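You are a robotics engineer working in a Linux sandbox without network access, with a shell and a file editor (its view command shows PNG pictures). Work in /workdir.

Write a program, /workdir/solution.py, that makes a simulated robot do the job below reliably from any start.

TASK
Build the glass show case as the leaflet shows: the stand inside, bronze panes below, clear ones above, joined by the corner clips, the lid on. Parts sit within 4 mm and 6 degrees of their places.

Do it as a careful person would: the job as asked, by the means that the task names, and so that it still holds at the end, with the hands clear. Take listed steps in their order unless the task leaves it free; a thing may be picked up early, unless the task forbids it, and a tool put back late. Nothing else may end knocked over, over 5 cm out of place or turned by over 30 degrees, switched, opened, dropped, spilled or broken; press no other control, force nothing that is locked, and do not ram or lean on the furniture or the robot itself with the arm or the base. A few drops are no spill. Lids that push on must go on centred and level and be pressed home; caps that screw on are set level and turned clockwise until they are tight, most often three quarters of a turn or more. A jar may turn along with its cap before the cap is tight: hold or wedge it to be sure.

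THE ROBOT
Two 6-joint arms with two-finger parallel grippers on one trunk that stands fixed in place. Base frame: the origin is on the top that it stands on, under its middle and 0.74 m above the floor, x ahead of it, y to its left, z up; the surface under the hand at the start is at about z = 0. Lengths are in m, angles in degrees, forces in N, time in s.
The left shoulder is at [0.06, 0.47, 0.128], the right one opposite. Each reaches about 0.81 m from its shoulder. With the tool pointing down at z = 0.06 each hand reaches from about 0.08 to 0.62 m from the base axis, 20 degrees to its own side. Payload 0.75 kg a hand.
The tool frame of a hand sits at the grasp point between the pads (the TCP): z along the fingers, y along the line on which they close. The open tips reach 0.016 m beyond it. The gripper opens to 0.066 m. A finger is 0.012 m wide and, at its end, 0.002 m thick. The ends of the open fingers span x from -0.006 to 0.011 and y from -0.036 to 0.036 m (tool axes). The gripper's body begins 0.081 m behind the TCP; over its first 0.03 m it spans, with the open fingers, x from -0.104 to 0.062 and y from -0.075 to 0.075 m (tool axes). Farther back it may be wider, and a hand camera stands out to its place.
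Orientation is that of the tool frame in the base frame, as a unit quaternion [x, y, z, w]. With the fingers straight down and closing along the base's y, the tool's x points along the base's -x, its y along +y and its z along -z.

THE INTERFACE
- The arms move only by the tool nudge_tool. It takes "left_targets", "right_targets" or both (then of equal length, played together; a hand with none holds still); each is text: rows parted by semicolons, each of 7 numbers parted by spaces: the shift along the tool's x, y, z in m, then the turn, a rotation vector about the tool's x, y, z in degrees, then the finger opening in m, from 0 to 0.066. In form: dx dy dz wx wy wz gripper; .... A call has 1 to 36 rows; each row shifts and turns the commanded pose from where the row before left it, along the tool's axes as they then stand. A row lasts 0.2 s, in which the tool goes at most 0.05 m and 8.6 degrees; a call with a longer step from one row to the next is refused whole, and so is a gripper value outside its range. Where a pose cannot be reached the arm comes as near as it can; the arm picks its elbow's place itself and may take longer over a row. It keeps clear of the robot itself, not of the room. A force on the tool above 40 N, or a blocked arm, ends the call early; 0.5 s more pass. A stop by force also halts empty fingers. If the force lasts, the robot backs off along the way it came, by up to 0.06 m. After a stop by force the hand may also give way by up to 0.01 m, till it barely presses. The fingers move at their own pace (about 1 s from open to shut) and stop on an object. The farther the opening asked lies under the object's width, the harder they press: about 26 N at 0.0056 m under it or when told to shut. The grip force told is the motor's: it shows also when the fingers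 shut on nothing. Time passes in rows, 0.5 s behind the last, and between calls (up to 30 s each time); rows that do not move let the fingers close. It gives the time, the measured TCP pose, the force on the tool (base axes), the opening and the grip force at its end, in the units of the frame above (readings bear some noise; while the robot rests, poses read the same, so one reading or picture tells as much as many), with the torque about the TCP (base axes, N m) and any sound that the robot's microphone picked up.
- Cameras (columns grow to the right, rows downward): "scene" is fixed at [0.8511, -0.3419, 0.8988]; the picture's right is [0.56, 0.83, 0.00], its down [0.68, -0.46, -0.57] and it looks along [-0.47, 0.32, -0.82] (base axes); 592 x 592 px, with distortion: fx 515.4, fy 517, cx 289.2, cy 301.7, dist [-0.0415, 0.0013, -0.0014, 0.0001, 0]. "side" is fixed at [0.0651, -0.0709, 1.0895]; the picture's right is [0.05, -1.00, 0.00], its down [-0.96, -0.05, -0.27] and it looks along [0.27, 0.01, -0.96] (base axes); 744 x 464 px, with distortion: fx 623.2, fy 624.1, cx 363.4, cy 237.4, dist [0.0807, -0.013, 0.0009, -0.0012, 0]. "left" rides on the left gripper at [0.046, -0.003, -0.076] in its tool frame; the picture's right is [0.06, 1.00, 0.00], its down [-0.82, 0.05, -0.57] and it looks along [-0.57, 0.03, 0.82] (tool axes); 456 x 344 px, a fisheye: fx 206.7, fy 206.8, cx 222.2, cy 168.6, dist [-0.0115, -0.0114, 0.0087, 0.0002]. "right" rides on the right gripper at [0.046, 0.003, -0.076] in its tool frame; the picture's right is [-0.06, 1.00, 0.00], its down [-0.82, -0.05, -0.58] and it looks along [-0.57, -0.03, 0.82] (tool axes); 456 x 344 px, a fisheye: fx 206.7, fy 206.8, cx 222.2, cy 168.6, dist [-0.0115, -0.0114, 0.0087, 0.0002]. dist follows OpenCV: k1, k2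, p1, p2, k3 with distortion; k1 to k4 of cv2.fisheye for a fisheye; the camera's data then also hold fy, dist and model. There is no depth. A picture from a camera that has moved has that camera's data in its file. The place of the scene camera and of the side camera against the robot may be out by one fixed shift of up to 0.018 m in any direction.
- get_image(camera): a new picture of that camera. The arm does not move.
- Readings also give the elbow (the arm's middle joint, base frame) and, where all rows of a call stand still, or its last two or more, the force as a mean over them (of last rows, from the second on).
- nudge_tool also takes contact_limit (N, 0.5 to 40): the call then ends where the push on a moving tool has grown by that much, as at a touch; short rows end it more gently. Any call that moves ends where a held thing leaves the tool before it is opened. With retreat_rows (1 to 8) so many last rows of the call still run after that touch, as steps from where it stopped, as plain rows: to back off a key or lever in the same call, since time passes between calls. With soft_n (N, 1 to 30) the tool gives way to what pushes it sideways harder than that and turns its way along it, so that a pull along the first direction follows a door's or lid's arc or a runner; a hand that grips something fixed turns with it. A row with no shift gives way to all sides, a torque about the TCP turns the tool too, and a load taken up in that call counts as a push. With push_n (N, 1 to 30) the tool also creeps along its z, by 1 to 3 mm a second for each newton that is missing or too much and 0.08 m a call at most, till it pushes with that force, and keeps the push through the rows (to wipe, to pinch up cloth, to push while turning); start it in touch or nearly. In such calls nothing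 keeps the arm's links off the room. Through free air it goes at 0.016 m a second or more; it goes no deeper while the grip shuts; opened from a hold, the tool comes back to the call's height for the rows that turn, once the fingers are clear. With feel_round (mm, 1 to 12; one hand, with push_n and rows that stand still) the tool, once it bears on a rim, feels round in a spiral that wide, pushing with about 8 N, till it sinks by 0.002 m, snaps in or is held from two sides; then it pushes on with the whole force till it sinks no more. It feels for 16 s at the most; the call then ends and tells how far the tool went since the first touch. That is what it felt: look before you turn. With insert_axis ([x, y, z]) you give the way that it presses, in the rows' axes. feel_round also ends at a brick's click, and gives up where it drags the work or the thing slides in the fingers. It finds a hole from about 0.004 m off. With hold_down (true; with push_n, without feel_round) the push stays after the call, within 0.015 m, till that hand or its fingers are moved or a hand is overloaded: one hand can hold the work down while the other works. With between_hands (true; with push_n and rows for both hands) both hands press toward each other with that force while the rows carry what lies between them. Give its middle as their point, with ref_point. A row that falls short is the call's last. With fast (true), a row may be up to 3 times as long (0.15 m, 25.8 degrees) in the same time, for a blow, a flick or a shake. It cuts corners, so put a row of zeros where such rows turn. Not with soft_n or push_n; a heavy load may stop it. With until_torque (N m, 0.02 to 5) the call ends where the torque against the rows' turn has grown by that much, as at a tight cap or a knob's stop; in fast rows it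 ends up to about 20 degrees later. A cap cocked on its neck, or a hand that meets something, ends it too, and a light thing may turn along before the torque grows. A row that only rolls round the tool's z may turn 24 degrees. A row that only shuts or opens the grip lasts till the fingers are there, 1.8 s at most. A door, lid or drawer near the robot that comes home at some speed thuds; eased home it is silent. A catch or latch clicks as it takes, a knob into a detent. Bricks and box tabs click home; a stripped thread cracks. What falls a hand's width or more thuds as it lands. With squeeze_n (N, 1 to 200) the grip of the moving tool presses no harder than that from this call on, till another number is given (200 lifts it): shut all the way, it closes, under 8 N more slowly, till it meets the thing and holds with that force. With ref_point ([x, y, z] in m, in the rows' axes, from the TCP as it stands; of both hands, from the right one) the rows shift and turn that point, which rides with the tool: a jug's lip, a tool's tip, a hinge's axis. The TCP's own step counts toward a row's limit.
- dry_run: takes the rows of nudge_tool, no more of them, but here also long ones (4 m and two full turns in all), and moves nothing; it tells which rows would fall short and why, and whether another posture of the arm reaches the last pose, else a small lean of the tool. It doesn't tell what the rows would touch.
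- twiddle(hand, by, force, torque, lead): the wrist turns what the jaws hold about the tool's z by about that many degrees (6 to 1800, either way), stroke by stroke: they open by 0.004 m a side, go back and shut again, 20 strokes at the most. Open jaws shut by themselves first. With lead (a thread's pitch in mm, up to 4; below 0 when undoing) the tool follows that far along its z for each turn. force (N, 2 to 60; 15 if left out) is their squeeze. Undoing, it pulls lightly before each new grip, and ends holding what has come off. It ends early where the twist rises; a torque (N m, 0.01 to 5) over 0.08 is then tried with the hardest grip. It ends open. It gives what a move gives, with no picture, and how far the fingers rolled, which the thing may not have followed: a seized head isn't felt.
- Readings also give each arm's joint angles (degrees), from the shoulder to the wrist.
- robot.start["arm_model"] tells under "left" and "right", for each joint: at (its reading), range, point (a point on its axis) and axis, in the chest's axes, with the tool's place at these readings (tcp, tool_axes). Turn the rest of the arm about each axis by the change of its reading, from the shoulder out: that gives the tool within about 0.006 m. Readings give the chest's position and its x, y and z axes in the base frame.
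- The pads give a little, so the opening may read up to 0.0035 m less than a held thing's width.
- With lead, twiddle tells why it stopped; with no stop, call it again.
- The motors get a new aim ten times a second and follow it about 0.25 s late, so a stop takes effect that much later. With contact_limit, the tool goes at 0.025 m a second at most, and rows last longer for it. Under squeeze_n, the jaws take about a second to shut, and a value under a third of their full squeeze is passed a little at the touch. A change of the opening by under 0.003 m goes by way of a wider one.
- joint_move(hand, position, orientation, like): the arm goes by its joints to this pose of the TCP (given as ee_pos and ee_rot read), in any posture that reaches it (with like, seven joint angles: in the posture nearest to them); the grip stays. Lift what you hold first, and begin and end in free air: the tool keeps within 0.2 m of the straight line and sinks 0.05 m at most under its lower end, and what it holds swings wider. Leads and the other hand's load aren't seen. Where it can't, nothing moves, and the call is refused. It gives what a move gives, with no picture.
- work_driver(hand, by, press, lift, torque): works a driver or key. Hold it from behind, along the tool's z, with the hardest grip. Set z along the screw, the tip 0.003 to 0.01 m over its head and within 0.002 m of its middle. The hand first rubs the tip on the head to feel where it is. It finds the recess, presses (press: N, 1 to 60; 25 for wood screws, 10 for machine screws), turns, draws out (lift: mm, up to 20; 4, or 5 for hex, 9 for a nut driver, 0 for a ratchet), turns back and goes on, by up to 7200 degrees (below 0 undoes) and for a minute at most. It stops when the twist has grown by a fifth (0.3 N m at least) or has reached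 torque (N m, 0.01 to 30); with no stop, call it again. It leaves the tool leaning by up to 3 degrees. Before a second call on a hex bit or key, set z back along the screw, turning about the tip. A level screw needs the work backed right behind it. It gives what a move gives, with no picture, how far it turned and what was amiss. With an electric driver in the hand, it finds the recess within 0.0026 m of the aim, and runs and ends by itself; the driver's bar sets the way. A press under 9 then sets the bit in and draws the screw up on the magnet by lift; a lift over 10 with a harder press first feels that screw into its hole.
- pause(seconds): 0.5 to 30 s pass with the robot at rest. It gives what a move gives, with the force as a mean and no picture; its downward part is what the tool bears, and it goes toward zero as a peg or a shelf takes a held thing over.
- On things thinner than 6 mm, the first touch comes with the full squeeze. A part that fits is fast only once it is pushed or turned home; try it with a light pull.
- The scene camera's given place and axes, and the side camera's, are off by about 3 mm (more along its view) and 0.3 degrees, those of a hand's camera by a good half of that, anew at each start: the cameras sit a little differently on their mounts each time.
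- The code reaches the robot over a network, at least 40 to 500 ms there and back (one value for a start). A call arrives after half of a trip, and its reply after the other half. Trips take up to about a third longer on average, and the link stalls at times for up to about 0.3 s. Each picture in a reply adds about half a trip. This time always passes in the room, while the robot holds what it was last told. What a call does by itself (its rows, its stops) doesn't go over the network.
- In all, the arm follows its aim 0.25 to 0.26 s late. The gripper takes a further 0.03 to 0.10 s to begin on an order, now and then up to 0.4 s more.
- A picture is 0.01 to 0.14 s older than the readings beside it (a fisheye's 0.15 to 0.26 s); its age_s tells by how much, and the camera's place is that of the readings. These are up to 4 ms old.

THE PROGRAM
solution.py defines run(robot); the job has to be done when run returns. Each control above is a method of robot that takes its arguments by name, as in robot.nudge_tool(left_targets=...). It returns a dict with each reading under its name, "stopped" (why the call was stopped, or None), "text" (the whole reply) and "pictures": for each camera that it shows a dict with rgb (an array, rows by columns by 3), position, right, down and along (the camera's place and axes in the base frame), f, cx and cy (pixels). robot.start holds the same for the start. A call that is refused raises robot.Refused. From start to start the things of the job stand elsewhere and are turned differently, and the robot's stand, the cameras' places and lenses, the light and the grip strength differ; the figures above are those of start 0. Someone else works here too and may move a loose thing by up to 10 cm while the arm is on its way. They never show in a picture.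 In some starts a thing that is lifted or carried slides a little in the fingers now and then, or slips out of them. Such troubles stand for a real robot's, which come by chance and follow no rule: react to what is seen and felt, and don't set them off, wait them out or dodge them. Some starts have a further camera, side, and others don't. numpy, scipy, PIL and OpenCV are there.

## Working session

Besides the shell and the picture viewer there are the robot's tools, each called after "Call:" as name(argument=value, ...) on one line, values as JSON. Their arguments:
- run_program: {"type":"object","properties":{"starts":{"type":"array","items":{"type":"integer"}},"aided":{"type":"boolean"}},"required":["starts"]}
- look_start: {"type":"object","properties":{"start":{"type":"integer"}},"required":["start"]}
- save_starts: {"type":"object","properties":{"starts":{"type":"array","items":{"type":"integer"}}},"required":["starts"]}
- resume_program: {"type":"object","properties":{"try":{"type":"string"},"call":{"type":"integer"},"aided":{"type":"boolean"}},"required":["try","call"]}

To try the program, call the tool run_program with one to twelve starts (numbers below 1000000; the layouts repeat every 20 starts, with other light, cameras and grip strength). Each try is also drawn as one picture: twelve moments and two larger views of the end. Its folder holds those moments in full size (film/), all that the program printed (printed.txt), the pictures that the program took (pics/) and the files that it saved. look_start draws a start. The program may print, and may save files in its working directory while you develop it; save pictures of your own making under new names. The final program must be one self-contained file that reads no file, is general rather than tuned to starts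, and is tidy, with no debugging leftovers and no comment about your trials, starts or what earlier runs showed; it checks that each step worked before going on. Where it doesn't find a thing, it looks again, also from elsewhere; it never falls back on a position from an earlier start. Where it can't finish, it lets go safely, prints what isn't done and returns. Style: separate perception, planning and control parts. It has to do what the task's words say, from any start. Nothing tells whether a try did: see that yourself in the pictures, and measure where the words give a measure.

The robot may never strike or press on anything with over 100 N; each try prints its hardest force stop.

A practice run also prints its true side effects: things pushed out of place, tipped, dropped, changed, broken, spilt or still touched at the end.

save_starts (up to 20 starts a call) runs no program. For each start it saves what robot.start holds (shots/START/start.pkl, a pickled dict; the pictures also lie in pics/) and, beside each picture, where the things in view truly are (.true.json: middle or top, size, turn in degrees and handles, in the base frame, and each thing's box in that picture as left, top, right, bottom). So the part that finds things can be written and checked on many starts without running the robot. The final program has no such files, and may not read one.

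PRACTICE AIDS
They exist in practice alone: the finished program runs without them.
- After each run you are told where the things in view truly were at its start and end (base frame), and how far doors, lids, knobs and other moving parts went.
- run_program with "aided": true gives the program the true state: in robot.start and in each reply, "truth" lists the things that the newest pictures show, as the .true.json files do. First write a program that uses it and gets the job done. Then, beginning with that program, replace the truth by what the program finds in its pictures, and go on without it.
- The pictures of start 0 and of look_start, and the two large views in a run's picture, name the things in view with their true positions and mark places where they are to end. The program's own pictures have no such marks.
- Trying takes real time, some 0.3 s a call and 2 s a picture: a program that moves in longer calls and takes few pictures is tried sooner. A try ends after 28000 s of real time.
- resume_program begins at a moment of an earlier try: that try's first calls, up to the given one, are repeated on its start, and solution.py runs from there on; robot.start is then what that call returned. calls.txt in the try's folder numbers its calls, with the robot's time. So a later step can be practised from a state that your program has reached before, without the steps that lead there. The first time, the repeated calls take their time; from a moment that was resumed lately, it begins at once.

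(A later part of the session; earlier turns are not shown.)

View /workdir/v/a.png

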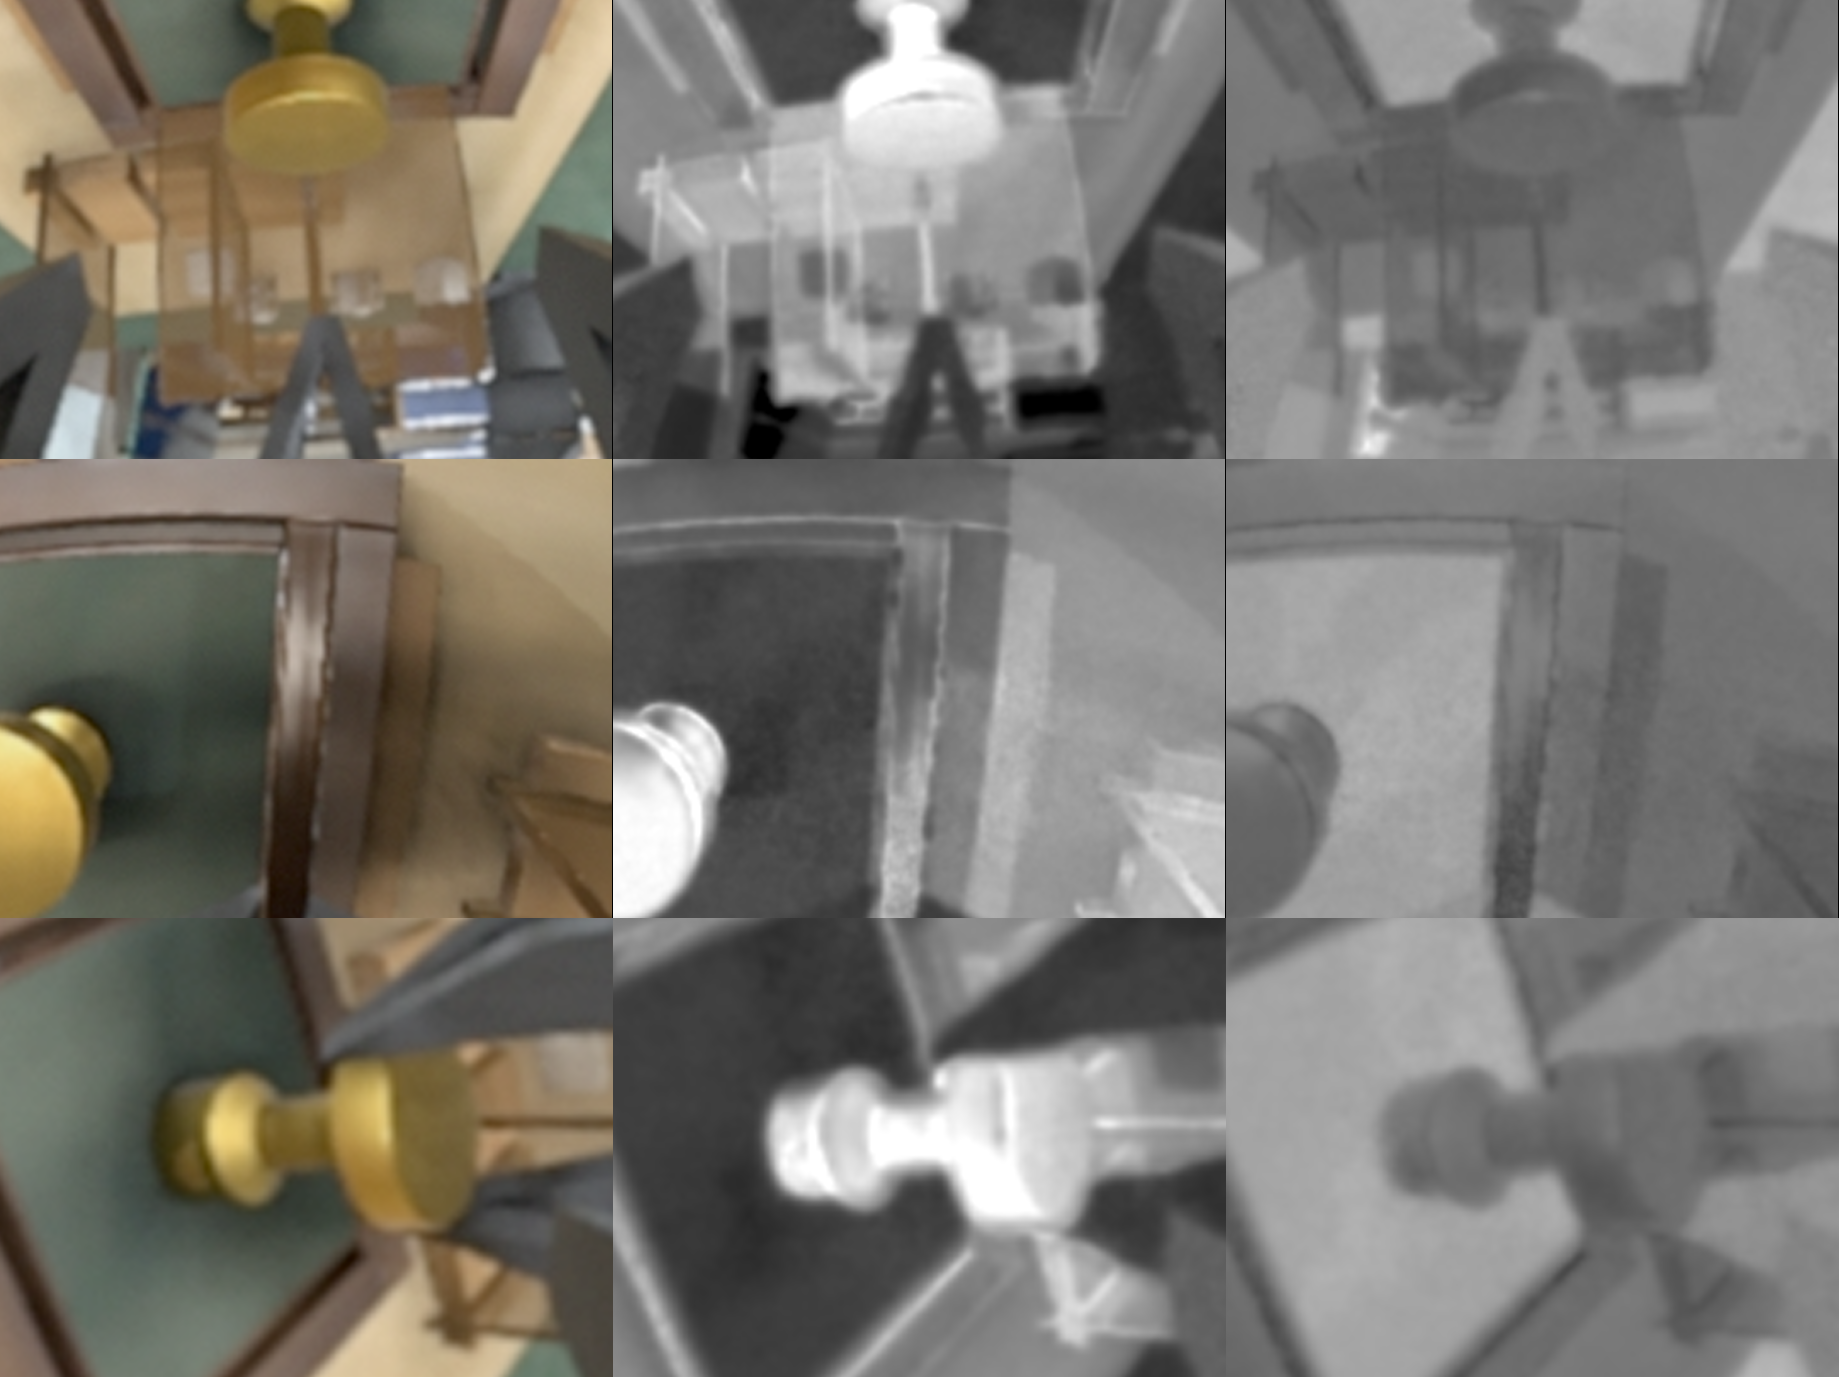

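```bash
cd /workdir; ls; ls src dev runs; wc -l src/*.py; cat src/00* src/10*
```

```text
dev
pics
runs
shots
solution.py
src
start0
v
dev:
V.pkl
base.py
cal.pkl
cal2.pkl
clipP.pkl
e1.py
e2.py
e3.py
e4.py
hooks.py
kin.py
lib.py
lib_old.py
logger.py
meas.py
mk.sh
plan.py
servo.py
src_old
src_v1
t.py
t10.py
t11.py
t12.py
t13.py
t14.py
t2.py
t3.py
t4.py
t5.py
t6.py
t7.py
t8.py
t9.py
truthparts.py
vis0.py
x1.py
x2.py
x3.py

runs:
002_start0
003_start0
004_start0
005_start0
006_start0
006_start5
006_start9
007_start0
008_start0
009_start3

src:
10_geometry.py
20_robot.py
30_tracker.py
40_shapes.py
50_world.py
60_planning.py
65_choices.py
70_control.py
80_job.py
  159 src/10_geometry.py
  155 src/20_robot.py
  250 src/30_tracker.py
  236 src/40_shapes.py
  172 src/50_world.py
  106 src/60_planning.py
  143 src/65_choices.py
  136 src/70_control.py
  175 src/80_job.py
 1532 total
"""Builds the glass show case: stand, bronze panes, corner clips, clear panes, lid.

All planning is done in the case frame: its origin lies on the table under the plinth's middle,
its x runs along the racks, its y toward the bronze rack, its z up.
"""
import collections
import functools
import itertools

import cv2
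import numpy as np
from scipy.optimize import linear_sum_assignment
from scipy.sparse.csgraph import dijkstra
from scipy.spatial import ConvexHull
from scipy.spatial.transform import Rotation

# ======================================================================================
# Geometry
# ======================================================================================

MM = 1e-3
DEG = np.pi / 180
EX, EY, EZ = np.eye(3)


def rot(axis, angle):
    """Rotation matrix about a unit axis."""
    x, y, z = axis
    cross = np.array([[0, -z, y], [z, 0, -x], [-y, x, 0]], float)
    return np.eye(3) + np.sin(angle) * cross + (1 - np.cos(angle)) * cross @ cross


def frame(rotation=None, position=None):
    pose = np.eye(4)
    if rotation is not None:
        pose[:3, :3] = rotation
    if position is not None:
        pose[:3, 3] = position
    return pose


def shift(x, y, z):
    return frame(None, (x, y, z))


def turn(axis, angle):
    return frame(rot(axis, angle))


def inverse(pose):
    return frame(pose[:3, :3].T, -pose[:3, :3].T @ pose[:3, 3])


def motion(step):
    """Pose from a shift and a rotation vector."""
    angle = np.sqrt(step[3:] @ step[3:])
    return frame(rot(step[3:] / angle, angle) if angle > 1e-12 else None, step[:3])


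def motion_of(pose):
    return np.r_[pose[:3, 3], Rotation.from_matrix(pose[:3, :3]).as_rotvec()]


def apply(pose, points):
    return np.asarray(points) @ pose[:3, :3].T + pose[:3, 3]


def nudged(pose, step):
    """The pose shifted and turned about its own origin, along the outer frame's axes."""
    return frame(motion(step)[:3, :3] @ pose[:3, :3], pose[:3, 3] + step[:3])


def offset(pose, goal):
    """The step by which nudged() takes a pose to a goal."""
    return np.r_[goal[:3, 3] - pose[:3, 3], Rotation.from_matrix(goal[:3, :3] @ pose[:3, :3].T).as_rotvec()]


def raised(pose, height):
    return shift(0, 0, height) @ pose


def about(point, pose):
    """The same turn, made about a point."""
    return shift(*point) @ pose @ shift(*-np.asarray(point))


def swing(points):
    """For each point, the matrix that gives its travel from a small shift and turn about the origin."""
    turning = np.cross(np.eye(3), np.asarray(points)[:, None]).transpose(0, 2, 1)
    return np.concatenate([np.broadcast_to(np.eye(3), turning.shape), turning], 2)


def mm_deg(*values):
    """Three lengths and three angles, in metres and radians."""
    return np.array(values) * np.repeat([MM, DEG], 3)


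def unit(vectors):
    vectors = np.asarray(vectors, float)
    return vectors / (np.linalg.norm(vectors, axis=-1, keepdims=True) + 1e-12)


def corners(*spans):
    return np.array(list(itertools.product(*spans)), float)


def ring(radius, height, count=12):
    angles = np.arange(count) * 2 * np.pi / count
    return np.c_[radius * np.cos(angles), radius * np.sin(angles), np.full(count, height)]


class Body:
    """A union of convex pieces, each kept as its corner points and its bounding planes."""

    def __init__(self, points, planes, counts):
        self.points, self.planes, self.counts = points, planes, counts
        self.first_points, self.first_planes = (np.cumsum(counts, 0) - counts).T

    def at(self, pose):
        normals = self.planes[:, :3] @ pose[:3, :3].T
        levels = self.planes[:, 3:] - normals @ pose[:3, 3:]
        return Body(apply(pose, self.points), np.concatenate([normals, levels], 1), self.counts)

    def gaps(self, other):
        """Lower bounds of the distances between the pieces of two bodies; below zero where they overlap."""
        return np.maximum(self.beyond_faces(other), other.beyond_faces(self).T)

    def beyond_faces(self, other):
        nearest = np.minimum.reduceat(self.planes[:, :3] @ other.points.T, other.first_points, axis=1)
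        return np.maximum.reduceat(nearest + self.planes[:, 3:], self.first_planes, axis=0)

    def hides(self, eye, points, grown=0.0):
        """Which lines of sight from the eye pass through the body before they reach their points."""
        start = self.planes[:, :3] @ eye + self.planes[:, 3] - grown
        rate = (points - eye) @ self.planes[:, :3].T + 1e-13
        hit = -start / rate
        enter = np.maximum.reduceat(np.where(rate < 0, hit, 0), self.first_planes, axis=1)
        leave = np.minimum.reduceat(np.where(rate > 0, hit, 1), self.first_planes, axis=1)
        return (np.maximum(enter, 0) < np.minimum(leave, 1)).any(1)


def union(bodies):
    return Body(*(np.concatenate([getattr(body, name) for body in bodies]) for name in ("points", "planes", "counts")))


def hull(points_mm):
    points = np.asarray(points_mm, float) * MM
    planes = np.unique(ConvexHull(points).equations.round(7), axis=0)
    return Body(points, planes, np.array([[len(points), len(planes)]]))


def box(xs, ys, zs):
    return hull(corners(xs, ys, zs))


def cylinder(radius, low, high, count=12):
    return hull(np.r_[ring(radius, low, count), ring(radius, high, count)])

cat: 'src/00*': No such file or directory
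```

```bash
cd /workdir; cat src/20*
```

```text
# ======================================================================================
# The robot: kinematics, outline and calibration
# ======================================================================================

SIDES = ("left", "right")
WIDE_OPEN = 0.066
PAD = np.array([2.7, 0, 11]) * MM


class Arm:
    """One arm's kinematics in the base frame, as its motors read them."""

    AXES = (EZ, EY, EY, EZ, EY, EZ)
    LEVERS = np.array([(0, 0, 0), (0, 0, 0), (0.05955, 0, 0.3), (0, 0, 0.3), (0, 0, 0), (0, 0, 0)])
    HAND = 0.1998
    LOW = np.radians([-175, -104, 13, -175, -105, -175])
    HIGH = np.radians([175, 70, 178, 175, 126, 175])
    MASSES = ((1, 0.8, (0.042, 0, 0.21)), (2, 0.75, (0, 0, 0.165)), (5, 0.9, (-0.008, 0, 0.09)))

    def __init__(self, side, start):
        self.side = side
        self.shoulder = np.round(start["chest position"], 3) + start["arm_model"][side]["point"][1]
        self.signs = np.array([-1, 1, 1, -1, 1, -1]) if side == "left" else np.ones(6)

    def links(self, joints):
        """The frames behind the six joints, and the tool's."""
        poses = [frame(None, self.shoulder)]
        for axis, angle, lever in zip(self.AXES, joints, self.LEVERS):
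            poses.append(poses[-1] @ frame(rot(axis, angle), lever))
        return np.array(poses[1:] + [poses[-1] @ shift(0, 0, self.HAND)])

    def tool(self, joints):
        return self.links(joints)[-1]

    def axes(self, links):
        return np.einsum("nij,nj->ni", links[:6, :3, :3], self.AXES)

    def jacobian(self, joints):
        links = self.links(joints)
        axes = self.axes(links)
        return np.r_[np.cross(axes, links[6, :3, 3] - links[:6, :3, 3]).T, axes.T]

    def weight(self, joints):
        """The torque of the arm's own weight on each joint."""
        links = self.links(joints)
        axes, torque = self.axes(links), np.zeros(6)
        for link, mass, centre in self.MASSES:
            lever = (apply(links[link], centre) - links[:6, :3, 3]) * (np.arange(6) <= link)[:, None]
            torque += 9.81 * mass * (axes[:, 1] * lever[:, 0] - axes[:, 0] * lever[:, 1])
        return torque

    def solve(self, pose):
        """The joints (elbow up, wrist bent forward) for a tool pose, or None if it is out of reach."""
        wrist = pose[:3, 3] - pose[:3, 2] * self.HAND - self.shoulder
        upper, fore = np.linalg.norm(self.LEVERS[2:4], axis=1)
        kink = np.arctan2(self.LEVERS[2, 0], self.LEVERS[2, 2])
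        cosine = (wrist @ wrist - upper ** 2 - fore ** 2) / (2 * upper * fore)
        if abs(cosine) >= 1:
            return None
        bend = np.arccos(cosine)
        waist = np.arctan2(wrist[1], wrist[0])
        lean = np.arctan2(np.hypot(*wrist[:2]), wrist[2]) - np.arctan2(fore * np.sin(bend), upper + fore * cosine)
        rest = (rot(EZ, waist) @ rot(EY, lean + bend)).T @ pose[:3, :3]
        joints = np.array([waist, lean - kink, bend + kink, np.arctan2(rest[1, 2], rest[0, 2]),
                           np.arccos(np.clip(rest[2, 2], -1, 1)), np.arctan2(rest[2, 1], -rest[2, 0])])
        return joints if (joints > self.LOW).all() and (joints < self.HIGH).all() else None

    def read(self, reply):
        """The joints that agree best with both the read angles and the read tool pose."""
        joints = np.radians(np.delete(reply[self.side + "_joint angles"], 2)) * self.signs
        pose = frame(Rotation.from_quat(reply[self.side + "_ee_rot"]).as_matrix(), reply[self.side + "_ee_pos"])
        trust = 1 / np.repeat([0.08 * MM, 0.06 * DEG], 3)
        rows = np.r_[self.jacobian(joints) * trust[:, None], np.eye(6) / (0.04 * DEG)]
        misses = np.r_[offset(self.tool(joints), pose) * trust, np.zeros(6)]
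        return joints + np.linalg.lstsq(rows, misses, rcond=None)[0]


FINGER = union([
    hull([(x, y, 16.5) for x in (-2, 8) for y in (0, 2.3)] + [(x, y, -47) for x in (-24.5, 21) for y in (5, 29)]),
    hull([(x, y, z) for x, z in ((24, -43), (31, -47), (31, -57), (24, -81), (-30, -81), (-25, -47)) for y in (3, 31)])])
RAIL = box((-36, 30), (-75, 75), (-135, -79))
FRONT = union([RAIL, box((-106, -30), (-30, 30), (-150, -77)), box((30, 64), (-20, 20), (-110, -62))])
PALM = union([FRONT, box((-40, 40), (-40, 40), (-225, -135))])
TRUNK = cylinder(40, 0, 900, 8)
TURRET = cylinder(85, -128, 35, 8)
LIMBS = ((1, box((-35, 75), (-45, 45), (0, 330))), (2, box((-30, 30), (-42, 42), (0, 300))))


@functools.lru_cache(maxsize=None)
def fingers(width_mm):
    """Each finger's blade and root, in the tool frame."""
    return union([FINGER.at(np.diag([1.0, side, 1, 1]) @ shift(0, width_mm * MM / 2, 0)) for side in (1, -1)])


def outline(links, width):
    """The moving body of an arm."""
    hand = union([fingers(round(width / MM)), PALM]).at(links[6])
    return union([hand] + [limb.at(links[index]) for index, limb in LIMBS])


class Calibration:
    """Where an arm truly is, in the case frame, when its motors read given angles.

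    The unknowns are the pose of its foot, each joint's offset and give under weight, and its camera's seat.
    """

    SPREAD = np.r_[12 * MM, 12 * MM, 5 * MM, np.array([0.5, 0.5, 0.8]) * DEG, np.full(6, 2 * DEG),
                   np.array([0.01, 0.3, 0.3, 2, 2, 2]) * DEG, np.full(3, 1.7 * MM), np.full(3, 0.17 * DEG)]
    SEATS = {"left": motion(np.array([46.47, -2.71, -76.25, -489.7, -461.4, 1458.9]) * MM),
             "right": motion(np.array([46.45, 2.79, -76.64, -468.8, -497.9, 1574.3]) * MM)}

    def __init__(self, arm, base):
        self.arm, self.rough_base = arm, base
        self.x, self.covariance = np.zeros(len(self.SPREAD)), np.eye(len(self.SPREAD))

    def terms(self, x=None):
        return ((self.x if x is None else x) * self.SPREAD).reshape(4, 6)

    def base(self, x=None):
        return self.rough_base @ motion(self.terms(x)[0])

    def bend(self, joints, x=None):
        _, offsets, give, _ = self.terms(x)
        return offsets + give * self.arm.weight(joints)

    def links(self, joints, x=None):
        return self.base(x) @ self.arm.links(joints + self.bend(joints, x))

    def tool(self, joints, x=None):
        return self.links(joints, x)[-1]

    def seat(self, x=None):
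        return self.SEATS[self.arm.side] @ motion(self.terms(x)[3])

    def camera(self, joints, x=None):
        return self.tool(joints, x) @ self.seat(x)

    def solve(self, tool):
        """The joint readings at which the tool truly has this pose, or None."""
        true = self.arm.solve(inverse(self.base()) @ tool)
        return None if true is None else true - self.bend(true - self.terms()[1])

    def expect(self, predict, noise):
        """A pose predicted from the unknowns, its spread, and the gain that turns a fit of it into a lesson."""
        pose = predict(self.x)
        slopes = np.stack([motion_of(inverse(pose) @ predict(self.x + step)) / 0.01
                           for step in 0.01 * np.eye(len(self.x))], 1)
        spread = np.linalg.cholesky(slopes @ self.covariance @ slopes.T + np.diag(noise ** 2))
        return pose, spread, self.covariance @ slopes.T @ np.linalg.inv(spread).T

    def learn(self, gain, fit):
        self.x = self.x + gain @ fit.x
        self.covariance = self.covariance - gain @ (np.eye(6) - fit.covariance) @ gain.T
```

```bash
cd /workdir; cat src/30*
```

```text
# ======================================================================================
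# Perception: pictures, and fitting edge models to them
# ======================================================================================

class View:
    """One picture, with its lens, the camera's pose in the case frame and what blocks its sight."""

    def __init__(self, picture):
        self.rgb = np.asarray(picture["rgb"])[..., :3].astype(np.float32)
        self.smooth = cv2.GaussianBlur(self.rgb, (0, 0), 0.6)
        self.focal = np.array([picture["f"], picture.get("fy", picture["f"])], float)
        self.centre = np.array([picture["cx"], picture["cy"]], float)
        self.dist = np.r_[np.asarray(picture.get("dist", []), float), np.zeros(5)]
        self.fisheye = picture.get("model") == "fisheye"
        left, _, right = np.linalg.svd(np.array([picture["right"], picture["down"], picture["along"]], float).T)
        self.read_pose = frame(left @ right, picture["position"])
        self.pose, self.spread, self.located = self.read_pose, None, False
        self.hand = self.blockers = None
        self.neutral = np.zeros(3)

    def project(self, points, pose=None):
        pose = self.pose if pose is None else pose
        local = (points - pose[:3, 3]) @ pose[:3, :3]
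        k = self.dist
        if self.fisheye:
            radius = np.hypot(local[..., 0], local[..., 1]) + 1e-12
            angle = np.arctan2(radius, local[..., 2])
            a2 = np.minimum(angle ** 2, 1.5)
            bent = angle * (1 + a2 * (k[0] + a2 * (k[1] + a2 * (k[2] + a2 * k[3]))))
            flat = local[..., :2] * (bent / radius)[..., None]
        else:
            x, y = np.moveaxis(local[..., :2] / np.maximum(local[..., 2:], 1e-3), -1, 0)
            r2 = np.minimum(x * x + y * y, 1.5)
            gain = 1 + r2 * (k[0] + r2 * (k[1] + r2 * k[4]))
            flat = np.stack([x * gain + 2 * k[2] * x * y + k[3] * (r2 + 2 * x * x),
                             y * gain + 2 * k[3] * x * y + k[2] * (r2 + 2 * y * y)], -1)
        return flat * self.focal + self.centre

    def rays(self, pixels):
        """Unit lines of sight through pixels, in the case frame."""
        flat = (np.asarray(pixels, float) - self.centre) / self.focal
        bent = np.linalg.norm(flat, axis=-1) + 1e-12
        k, true = self.dist, bent
        for _ in range(5):
            a2 = np.minimum(true ** 2, 1.5)
            higher = k[2] + a2 * k[3] if self.fisheye else k[4]
            true = bent / (1 + a2 * (k[0] + a2 * (k[1] + a2 * higher)))
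        angle = true if self.fisheye else np.arctan(true)
        local = np.concatenate([flat * (np.sin(angle) / bent)[..., None], np.cos(angle)[..., None]], -1)
        return local @ self.pose[:3, :3].T

    def inside(self, pixels, margin=4):
        height, width = self.rgb.shape[:2]
        good = ((pixels >= margin) & (pixels <= np.array([width, height]) - 1 - margin)).all(-1)
        if self.fisheye:
            good &= np.linalg.norm(pixels - self.centre, axis=-1) < 0.49 * width - margin
        return good

    def sees(self, points, hiders=None, pose=None):
        """Which points are in the picture and hidden neither by the robot nor by the hiders."""
        pose = self.pose if pose is None else pose
        good = self.inside(self.project(points, pose))
        if self.blockers is not None:
            good[good] = ~self.blockers.hides(np.zeros(3), apply(inverse(pose), points[good]), 1.2 * MM)
        if hiders is not None:
            good[good] = ~hiders.hides(pose[:3, 3], points[good], -0.35 * MM)
        return good

    def doubt(self, spread, distance):
        """By how many pixels things at that distance may be off, for a spread of the camera's pose."""
        return self.focal[0] * np.sqrt((spread[:3] ** 2).sum() / distance ** 2 + (spread[3:] ** 2).sum())

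    def eye(self, camera, pose):
        return Eye(apply(inverse(pose), camera[:3, 3]), 3.5 / self.focal[0])

    def tints(self, colours):
        """Colours freed of light and shade; zero for grey things."""
        logs = np.log(colours + 10)
        return logs - logs.mean(-1, keepdims=True) - self.neutral

    def colours(self, pixels, image=None):
        image = self.smooth if image is None else image
        flat = np.asarray(pixels, np.float32).reshape(-1, 2)
        count = len(flat)
        grid = np.zeros((count // 1000 + 1, 1000, 2), np.float32)
        grid.reshape(-1, 2)[:count] = flat
        values = cv2.remap(image, grid, None, cv2.INTER_LINEAR, borderMode=cv2.BORDER_REPLICATE)
        return values.reshape(-1, *image.shape[2:])[:count].reshape(*np.shape(pixels)[:-1], *image.shape[2:])


ANY, BRIGHTER, GREENER, WARMER, MORE_COLOURFUL = np.eye(5)


class Marks:
    """Points on a shape's edges, each with the change of colour expected on crossing it outward."""

    def __init__(self, points, tangents, outward, contrast, weights):
        count = len(points)
        self.points, self.tangents, self.outward = (np.broadcast_to(v, (count, 3)) for v in (points, tangents, outward))
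        self.contrast, self.weights = np.broadcast_to(contrast, (count, len(ANY))), np.broadcast_to(weights, count)

    def fields(self):
        return self.points, self.tangents, self.outward, self.contrast, self.weights

    def __getitem__(self, chosen):
        return Marks(*(field[chosen] for field in self.fields()))

    def __add__(self, other):
        return Marks(*map(np.concatenate, zip(self.fields(), other.fields())))


class Eye:
    """A camera's place in a shape's frame; it lays marks on edges, evenly spread as it sees them."""

    def __init__(self, point, spacing):
        self.point, self.spacing = point, spacing

    def lines(self, ends, outward=EZ, contrast=ANY, weights=1.0):
        ends = np.reshape(ends, (-1, 2, 3))
        sight = ends - self.point
        swept = np.arccos(np.clip(unit(sight).prod(1).sum(1), -1, 1))
        counts = np.rint(swept / self.spacing).astype(int)
        line = np.repeat(np.arange(len(ends)), counts)
        angle = (np.arange(len(line)) - (np.cumsum(counts) - counts)[line] + 0.5) / counts[line] * swept[line]
        shares = np.linalg.norm(sight, axis=2)[line, ::-1] * np.sin(np.c_[swept[line] - angle, angle])
        marks = Marks(ends[:, 0], unit(ends[:, 1] - ends[:, 0]), outward, contrast, weights)[line]
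        marks.points = np.einsum("ne,nei->ni", shares, ends[line]) / shares.sum(1, keepdims=True)
        return marks

    def circle(self, radius, height, contrast=ANY, weight=1.0):
        count = 2 * np.pi * radius / np.linalg.norm(self.point - height * EZ) / self.spacing
        points = ring(radius, height, int(np.clip(count, 8, 80)))
        outward = unit(points * (1, 1, 0))
        return Marks(points, np.cross(EZ, outward), outward, contrast, weight)

    def outline(self, marks, body):
        """Those of the marks that have the body on one side and the background on the other."""
        sight = marks.points - self.point
        across = unit(np.cross(marks.tangents, sight))
        one, other = (body.hides(self.point, self.point + 3 * (sight + side * 0.45 * MM * across)) for side in (1, -1))
        marks.outward = across * np.where(one, -1, 1)[:, None]
        return marks[one != other]


class Probe:
    """The edges found in a picture across one shape's marks."""

    PEAKS = 4

    def __init__(self, view, camera, shape, pose, hiders, reach):
        self.view = view
        marks = shape.marks(view.eye(camera, pose))
        marks = marks[view.sees(apply(pose, marks.points), hiders, camera)]
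        self.points, self.weights = marks.points, marks.weights
        self.pixels, along, out = (view.project(apply(pose, marks.points + 0.1 * MM * step), camera)
                                   for step in (0, marks.tangents, marks.outward))
        along = unit(along - self.pixels)
        normals = along[:, ::-1] * (1, -1)
        self.normals = normals * np.where(((out - self.pixels) * normals).sum(1) < 0, -1, 1)[:, None]
        self.offsets, self.strengths = self.find_edges(along, marks.contrast, reach)

    def find_edges(self, along, contrast, reach):
        steps = np.arange(-reach - 2, reach + 3)
        line = self.pixels[:, None] + steps[:, None] * self.normals[:, None]
        profile = sum(self.view.colours(line + side * along[:, None]) for side in (-1.3, 0, 1.3)) / 3
        tints = self.view.tints(profile)
        hues = np.stack([tints[..., 1] - tints[..., 0], tints[..., 0] - tints[..., 2], np.linalg.norm(tints, axis=-1)], -1)
        slope = (profile[:, 2:] - profile[:, :-2]) / 2
        light = (profile[:, 2:] + profile[:, :-2]).mean(-1) / 2 + 30
        by_light = np.sqrt((slope ** 2).mean(-1)) * contrast[:, :1] + slope.mean(-1) * contrast[:, 1:2]
        by_hue = np.einsum("nsc,nc->ns", hues[:, 2:] - hues[:, :-2], contrast[:, 2:]) / 2
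        response = (by_light + by_hue * light) * self.view.inside(line[:, 1:-1], 2)
        before, middle, after = response[:, :-2], response[:, 1:-1], response[:, 2:]
        level = np.where((middle > before) & (middle >= after) & (middle > 0), middle / light[:, 1:-1], 0)
        places = steps[2:-2] + (before - after) / np.minimum(before - 2 * middle + after, -1e-6) / 2
        best = np.argsort(-level, axis=1)[:, :self.PEAKS + reach // 8]
        level = np.take_along_axis(level, best, 1)
        return np.clip(np.take_along_axis(places, best, 1), -99, 99), level ** 2 / (level ** 2 + 0.045 ** 2)

    def travel(self, camera, pose):
        """How far the marks move across their edges when camera and shape take these poses."""
        return ((self.view.project(apply(pose, self.points), camera) - self.pixels) * self.normals).sum(1)


class Fit:
    """Finds the parameters x (a priori standard normal) for which shapes lie on the edges in pictures.

    layout(x) lists (view, camera pose, shape, shape's pose); hiders(x) is the body that may hide marks.
    """

    CLUTTER = 0.15
    TRUST = 0.3

    def __init__(self, layout, size, hiders, reaches=(8, 3), tries=1500, start=None):
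        self.x = np.zeros(size) if start is None else np.array(start, float)
        for index, reach in enumerate(reaches):
            body = hiders(self.x)
            self.probes = [Probe(*item, body, reach) for item in layout(self.x)]
            self.offsets, self.strengths, self.weights = (
                np.concatenate([getattr(probe, name) for probe in self.probes])
                for name in ("offsets", "strengths", "weights"))
            self.slopes = np.stack([
                np.concatenate([probe.travel(camera, pose) for probe, (_, camera, _, pose)
                                in zip(self.probes, layout(self.x + step))]) / 0.01
                for step in 0.01 * np.eye(size)], 1)
            widths = [w for w in (8.0, 4.0, 2.5) if w < reach / 3] + [1.5, 1.1, 0.8, 0.7, 0.7]
            seeds = self.seeds(tries, reach, widths[0]) if index == 0 and tries else np.zeros((1, size))
            step = self.climb(seeds, widths)
            self.misses = self.offsets - (self.slopes @ step)[:, None]
            self.x = self.x + step
        self.covariance = np.linalg.inv(self.information + np.eye(size))

    def seeds(self, tries, reach, width):
        """The most promising of many steps drawn from the prior."""
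        grid = np.arange(-reach - 4, reach + 5)
        table = (self.strengths[..., None] * np.exp(-0.5 * ((self.offsets[..., None] - grid) / width) ** 2)).sum(1)
        table = (self.weights[:, None] * np.log(self.CLUTTER + np.minimum(table, 1))).astype(np.float32)
        random = np.random.default_rng(0)
        steps = random.normal(size=(tries, len(self.x))) * random.uniform(0.3, 1.4, (tries, 1))
        steps[0] = 0
        some = slice(None, None, len(table) // 400 + 1)
        cells = np.clip(np.rint(steps @ self.slopes[some].T).astype(int) - grid[0], 0, len(grid) - 1)
        scores = table[some][np.arange(cells.shape[1]), cells].sum(1)
        return steps[np.r_[0, np.argsort(-scores)[:11]]]

    def climb(self, steps, widths):
        """Improves each step while narrowing what counts as a hit; gives the best one."""
        for width in np.repeat(widths, 2):
            misses = self.offsets - (steps @ self.slopes.T)[..., None]
            hits = self.strengths * np.exp(-0.5 * (misses / width) ** 2)
            total = hits.sum(-1)
            scores = self.TRUST * np.log(self.CLUTTER + np.minimum(total, 1)) @ self.weights
            scores -= 0.5 * ((self.x + steps) ** 2).sum(1)
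            share = self.TRUST * self.weights / (self.CLUTTER + total) / width ** 2
            information = (self.slopes.T * (share * total)[:, None]) @ self.slopes
            pull = (share * (hits * misses).sum(-1)) @ self.slopes - self.x - steps
            steps = steps + np.linalg.solve(information + np.eye(len(self.x)), pull[..., None])[..., 0]
        best = scores.argmax()
        self.information, self.score = information[best], scores[best]
        return steps[best]

    def support(self, chosen=None):
        """The share of the chosen probes' marks that lie on an edge, and the number of these marks."""
        ends = np.cumsum([len(probe.points) for probe in self.probes])
        owner = np.searchsorted(ends, np.arange(ends[-1]), side="right")
        taken = self.weights * (1 if chosen is None else np.isin(owner, chosen))
        hit = (self.strengths * np.exp(-0.5 * (self.misses / 0.9) ** 2)).max(1, initial=0)
        return (taken @ hit) / (taken.sum() + 1e-9), taken.sum()
```

```bash
cd /workdir; cat src/40*
```

```text
# ======================================================================================
# The things: their shapes (in mm), their edges as cameras see them, and how they are held and fitted
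# ======================================================================================

QUARTERS = [turn(EZ, k * np.pi / 2) for k in range(4)]
NORMALS = np.array([quarter[:3, 0] for quarter in QUARTERS])
BOARD_TOP, PLINTH_TOP = 15 * MM, 43 * MM

Grip = collections.namedtuple("Grip", "tool width")


def square(reach, height, length=None):
    """The four sides of a square about the z axis, in the order of NORMALS."""
    length = reach if length is None else length
    return np.array([apply(quarter, [(reach, -length, height), (reach, length, height)]) for quarter in QUARTERS]) * MM


def grips_at(point, closing, approach, tilts, width):
    """Grips on one point, leaning about the closing line, with the camera on either side."""
    ways = [(rot(closing, tilt * DEG) @ approach, side * closing) for tilt in tilts for side in (1, -1)]
    return [Grip(frame(np.c_[np.cross(y, z), y, z], np.array(point) * MM) @ shift(*-PAD), width * MM) for z, y in ways]


def turned_grips(grips, turns):
    return [Grip(pose @ grip.tool, grip.width) for pose in turns for grip in grips]


def resting(body, pose):
    """The pose lowered until the body stands on z = 0, centred over the origin."""
    points = apply(pose, body.points)
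    return shift(*-(points.max(0) + points.min(0))[:2] / 2, -points[:, 2].min()) @ pose


class Bench:
    """What stays put: the table and what is around it, the board with the plinth and the racks, and the leaflet."""

    board = box((-135, 195), (-420, 420), (0, 15))
    plinth = box((-82, 82), (-82, 82), (15, 43))
    racks = union([box((-12, 149), (132 * side, 218 * side), (15, 31)) for side in (1, -1)])
    leaflet = box((205, 400), (-543, -117), (0, 268))
    table = box((-900, 900), (-1200, 1200), (-50, 0))
    walls = union([box((-900, 900), (-800, -608), (0, 1200)), box((420, 600), (-800, 900), (0, 1200)),
                   box((100, 600), (660, 900), (0, 1200))])
    hiders = union([board, plinth, racks, leaflet])
    body = union([table, board, plinth, box((-97, 97), (-97, 97), (15, 25)), racks, leaflet, walls])
    RIM = np.array([(195, -420, 15), (195, 420, 15), (-135, 420, 15), (-135, -420, 15)]) * MM

    def marks(self, eye):
        rim = np.stack([self.RIM, np.roll(self.RIM, -1, 0)], 1)
        toward = NORMALS @ eye.point
        far = toward < (self.RIM * NORMALS).sum(1)
        marks = eye.lines(rim[far], NORMALS[far], 0.6 * GREENER - 0.8 * BRIGHTER)
        far, near = toward < 0.082, toward > 0.09
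        marks += eye.lines(square(82, 43)[far], NORMALS[far], BRIGHTER)
        marks += eye.lines(square(82, 43)[near], NORMALS[near], ANY, 0.2)
        marks += eye.lines(square(82, 25, 56)[near], NORMALS[near], BRIGHTER, 0.2)
        marks += eye.lines(square(54.7, 43), NORMALS, -GREENER, 0.3)
        marks += eye.lines(square(64.6, 43, 55), NORMALS, BRIGHTER, 0.3)
        return marks + eye.circle(15.2 * MM, PLINTH_TOP, ANY, 0.5)


class Fingers:
    """The two edges of each finger that the hand's own camera sees against the background."""

    EDGES = np.array([[(-3.36, 0.46, 10.9), (-24.25, 6.26, -46.6)], [(8.36, 2.83, 14.4), (14.2, 15.1, -14.3)]]) * MM
    OUTWARD = np.array([(-1, -1, 0), (0, 1, 1)])

    def __init__(self, width):
        self.edges = self.EDGES + EY * width / 2

    def marks(self, eye):
        mirror = np.array([1, -1, 1])
        return eye.lines([self.edges, self.edges * mirror], np.r_[self.OUTWARD, self.OUTWARD * mirror], BRIGHTER)


class Lathed:
    """A round brass piece, from the radii and heights of its profile."""

    def __init__(self, profile):
        self.profile = np.array(profile, float)
        self.body = self.solid(32)

    def solid(self, count):
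        rings = [ring(radius, height, count) for radius, height in self.profile]
        return union([hull(np.r_[low, high]) for low, high in zip(rings, rings[1:])])

    def marks(self, eye):
        bearing, distance = np.arctan2(eye.point[1], eye.point[0]), np.hypot(*eye.point[:2]) / MM
        sides = [[rot(EZ, bearing + side * np.arccos(min(1, low[0] / distance))) @ (low[0], 0, end[1]) for end in (low, high)]
                 for low, high in zip(self.profile, self.profile[1:]) if low[0] == high[0] for side in (1, -1)]
        marks = eye.lines(np.array(sides) * MM, contrast=-WARMER)
        for radius, height in self.profile * MM:
            marks += eye.circle(radius, height, -WARMER)
        return eye.outline(marks, self.body)


class Shape:
    """A kind of part.

    places: its poses in the finished case. twins: the turns that leave it as it is. rests: how it can lie about,
    the way it is built in first. keys: the points that enter first, depth: how far they enter, and binds: how firmly
    it holds a neighbour along its axes. slack: how far it may be off its place once it is built in.
    """

    opaque = True
    twins = [np.eye(4)]
    rests = []
    depth = 14 * MM
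    binds = np.ones(3)
    play = 20 * MM

    def entry(self, attempt):
        """The pose in which it hovers, then the stages of its way in, all relative to its place."""
        return shift(0, 0, self.depth + 5 * MM), [[shift(0, 0, self.depth - 7 * MM)], [shift(0, 0, -2 * MM)]]


class Stand(Shape):
    """Its origin is the middle of its foot's underside."""

    name = "stand"
    lathed = Lathed([(13.2, 0), (14.7, 1.5), (14.7, 18), (7.7, 24), (7.7, 50), (22, 55), (22, 67)])
    body = union([cylinder(15, 0, 24), cylinder(8, 24, 50, 6), cylinder(22.3, 52, 68)])
    solid = lathed.body
    twins = [turn(EZ, k * 15 * DEG) for k in range(24)]
    places = [shift(0, 0, 29 * MM)]
    rests = [np.eye(4), resting(solid, turn(EY, 82.5 * DEG)), resting(solid, turn(EY, np.pi))]
    grips = turned_grips(grips_at((0, 0, 60), EY, -EZ, (0, 15, 30, 45, 60, 82), 44), twins)
    keys = ring(12, 0, 4) * MM
    slack = mm_deg(0.3, 0.3, 0.3, 0.7, 0.7, 0.01)

    def marks(self, eye):
        marks = self.lathed.marks(eye)
        return marks + eye.circle(18 * MM, 68 * MM, WARMER, 0.5) if eye.point[2] > 0.1 else marks


class Pane(Shape):
    """Its origin is the middle of its lower edge, its y its normal."""

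    opaque = False
    body = solid = box((-54.5, 54.5), (-2.5, 2.5), (0, 109))
    twins = QUARTERS[::2]
    grips = turned_grips(grips_at((0, 0, 92), EY, -EZ, (0, 15, 30), 5) + grips_at((5, 0, 95), EY, -EZ, (42,), 5)
                         + grips_at((22, 0, 94), EY, -EZ, (30, 42, 52), 5), twins)
    keys = np.array([(-54.5, 0, 0), (54.5, 0, 0)]) * MM
    binds = np.array([0.3, 1, 1])
    play = 16 * MM

    def __init__(self, name, rim_contrast, level, slack):
        self.name, self.rim_contrast, self.slack = name, rim_contrast, slack
        self.places = [QUARTERS[k] @ shift(0, 60 * MM, level * MM) for k in (0, 2, 3, 1)]

    def marks(self, eye):
        upright = shift(0, 0, 54.5 * MM) @ turn(EX, np.pi / 2)
        facing = NORMALS @ apply(inverse(upright), eye.point) > 54.5 * MM
        one, other = (eye.lines(apply(upright, square(54.5, 2.5 * side)), -side * EY, self.rim_contrast,
                                np.where(facing, 0.5, 0.25)) for side in (1, -1))
        return one + other

    def entry(self, attempt):
        """It goes in with one corner first, slides up to the end of the gap, and then comes level."""
        side = (-1) ** attempt

        def slanted(angle, beyond, height):
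            return shift(side * beyond * MM, 0, height * MM) @ about(side * self.keys[1], turn(EY, side * angle * DEG))

        return slanted(4, -3, 19), [[slanted(4, -3, 10), slanted(4, 1, 9), slanted(0, 0.6, 6)], [slanted(0, 0, -2)]]


class Clip(Shape):
    """Its origin is the middle of its post; its slotted arms run along x and y."""

    name = "clip"
    SWAP = frame(np.array([[0.0, 1, 0], [1, 0, 0], [0, 0, -1]]))
    WALL = [(5.7, 15.5), (4.7, 15.5), (2.8, 11), (2.8, -11), (4.7, -15.5), (5.7, -15.5)]
    arm = union([hull([(x, side * y, z) for x in (5, 23.6) for y, z in wall]) for wall in [WALL] for side in (1, -1)]
                + [box((5, 23.6), (-3, 3), (-1.5, 1.5))])
    solid = union([box((-5.7, 5.7), (-5.7, 5.7), (-15.5, 15.5)), arm, arm.at(SWAP)])
    body = union([box((-5.7, 23.6), (-5.7, 5.7), (-15.5, 15.5)), box((-5.7, 5.7), (-5.7, 23.6), (-15.5, 15.5))])
    twins = [np.eye(4), SWAP]
    places = [quarter @ shift(-60 * MM, -60 * MM, 139.5 * MM) for quarter in QUARTERS]
    rests = [resting(body, np.eye(4)), resting(body, turn(EX, np.pi / 2)),
             resting(body, turn(EX, np.pi / 2) @ turn(EZ, -135 * DEG))]
    grips = (turned_grips(grips_at((17.5, 0, 5), EY, -EZ, (0, 15, 30, 45, 60), 11.4)
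                          + grips_at((17.5, 0, -5), EY, EZ, (0, -15, -30, -45, -60), 11.4)
                          + grips_at((17.5, 0, 0), EY, -EX, (0,), 11.4), twins)
             + grips_at((1, 1, 0), EZ, unit(EX + EY), (0, 22, -22, 45, -45), 31))
    keys = np.array([(16, 0, -15.5), (0, 16, -15.5)]) * MM
    slack = mm_deg(1.5, 1.5, 0.4, 1, 1, 1)
    play = 16 * MM

    def __init__(self):
        walls = np.array([[(y * side, z) for y, z in self.WALL] for side in (1, -1)])
        ends = np.concatenate([np.full((2, 6, 1), 23.6), walls], 2)
        lines = [np.stack([ends, np.roll(ends, 1, 1)], 2), np.stack([ends, ends - (17.9, 0, 0)], 2),
                 [[(x, -5.7, z), (x, 5.7, z)] for x, z in corners((-5.7, 5.7), (-15.5, 15.5))],
                 [[(23.6, -2.8, z), (23.6, 2.8, z)] for z in (-1.5, 1.5)]]
        lines = np.concatenate([np.reshape(group, (-1, 2, 3)) for group in lines]) * MM
        upright = np.array([[(x, x, -15.5), (x, x, 15.5)] for x in (-5.7, 5.7)]) * MM
        self.edges = np.r_[lines, apply(self.SWAP, lines), upright]

    def marks(self, eye):
        return eye.outline(eye.lines(self.edges, contrast=MORE_COLOURFUL), self.solid)

    def entry(self, attempt):
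        """It starts a little outside its place, so that the post clears the panes' ends."""
        out = -(1.0, 1.8, 0.4)[attempt % 3] * MM
        return shift(out, out, 19 * MM), [[shift(out, out, 11 * MM), shift(0, 0, 6 * MM)], [shift(0, 0, -2 * MM)]]


class Lid(Shape):
    """Its origin is the middle of its skirt's lower edge."""

    name = "lid"
    knob = Lathed([(12, 30), (12, 42)])
    plate = union([box((-76, 76), (-76, 76), (10, 18)), box((-70, 70), (-70, 70), (0, 10))])
    body = solid = union([plate, cylinder(12, 18, 43)])
    twins = QUARTERS
    places = [shift(0, 0, 240 * MM)]
    rests = [np.eye(4)]
    grips = turned_grips(grips_at((0, 0, 34), EY, -EZ, (0, 15, 30, 45), 24), Stand.twins)
    keys = np.array([apply(quarter, (60, 0, 0)) for quarter in QUARTERS]) * MM
    depth = 10 * MM
    slack = mm_deg(2, 2, 0.5, 0.5, 0.5, 1)

    def marks(self, eye):
        edges = eye.lines(np.r_[square(76, 18), square(76, 10), square(70, 0)], contrast=0.5 * GREENER + 0.6 * BRIGHTER)
        return eye.outline(edges, self.plate) + self.knob.marks(eye)


BENCH, STAND, CLIP, LID = Bench(), Stand(), Clip(), Lid()
BRONZE = Pane("bronze pane", BRIGHTER, 29, mm_deg(0.4, 0.3, 0.2, 1.2, 0.15, 0.2))
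CLEAR = Pane("clear pane", -0.7 * GREENER + 0.3 * BRIGHTER, 141, mm_deg(1.2, 1.5, 0.4, 1.8, 0.3, 0.7))
BUILD_ORDER = (STAND, BRONZE, CLIP, CLEAR, LID)
RACK_SLOTS = [(shape, shift((5 + 42 * index) * MM, side * 175 * MM, BOARD_TOP) @ turn(EZ, np.pi / 2))
              for shape, side in ((BRONZE, 1), (CLEAR, -1)) for index in range(4)]
```

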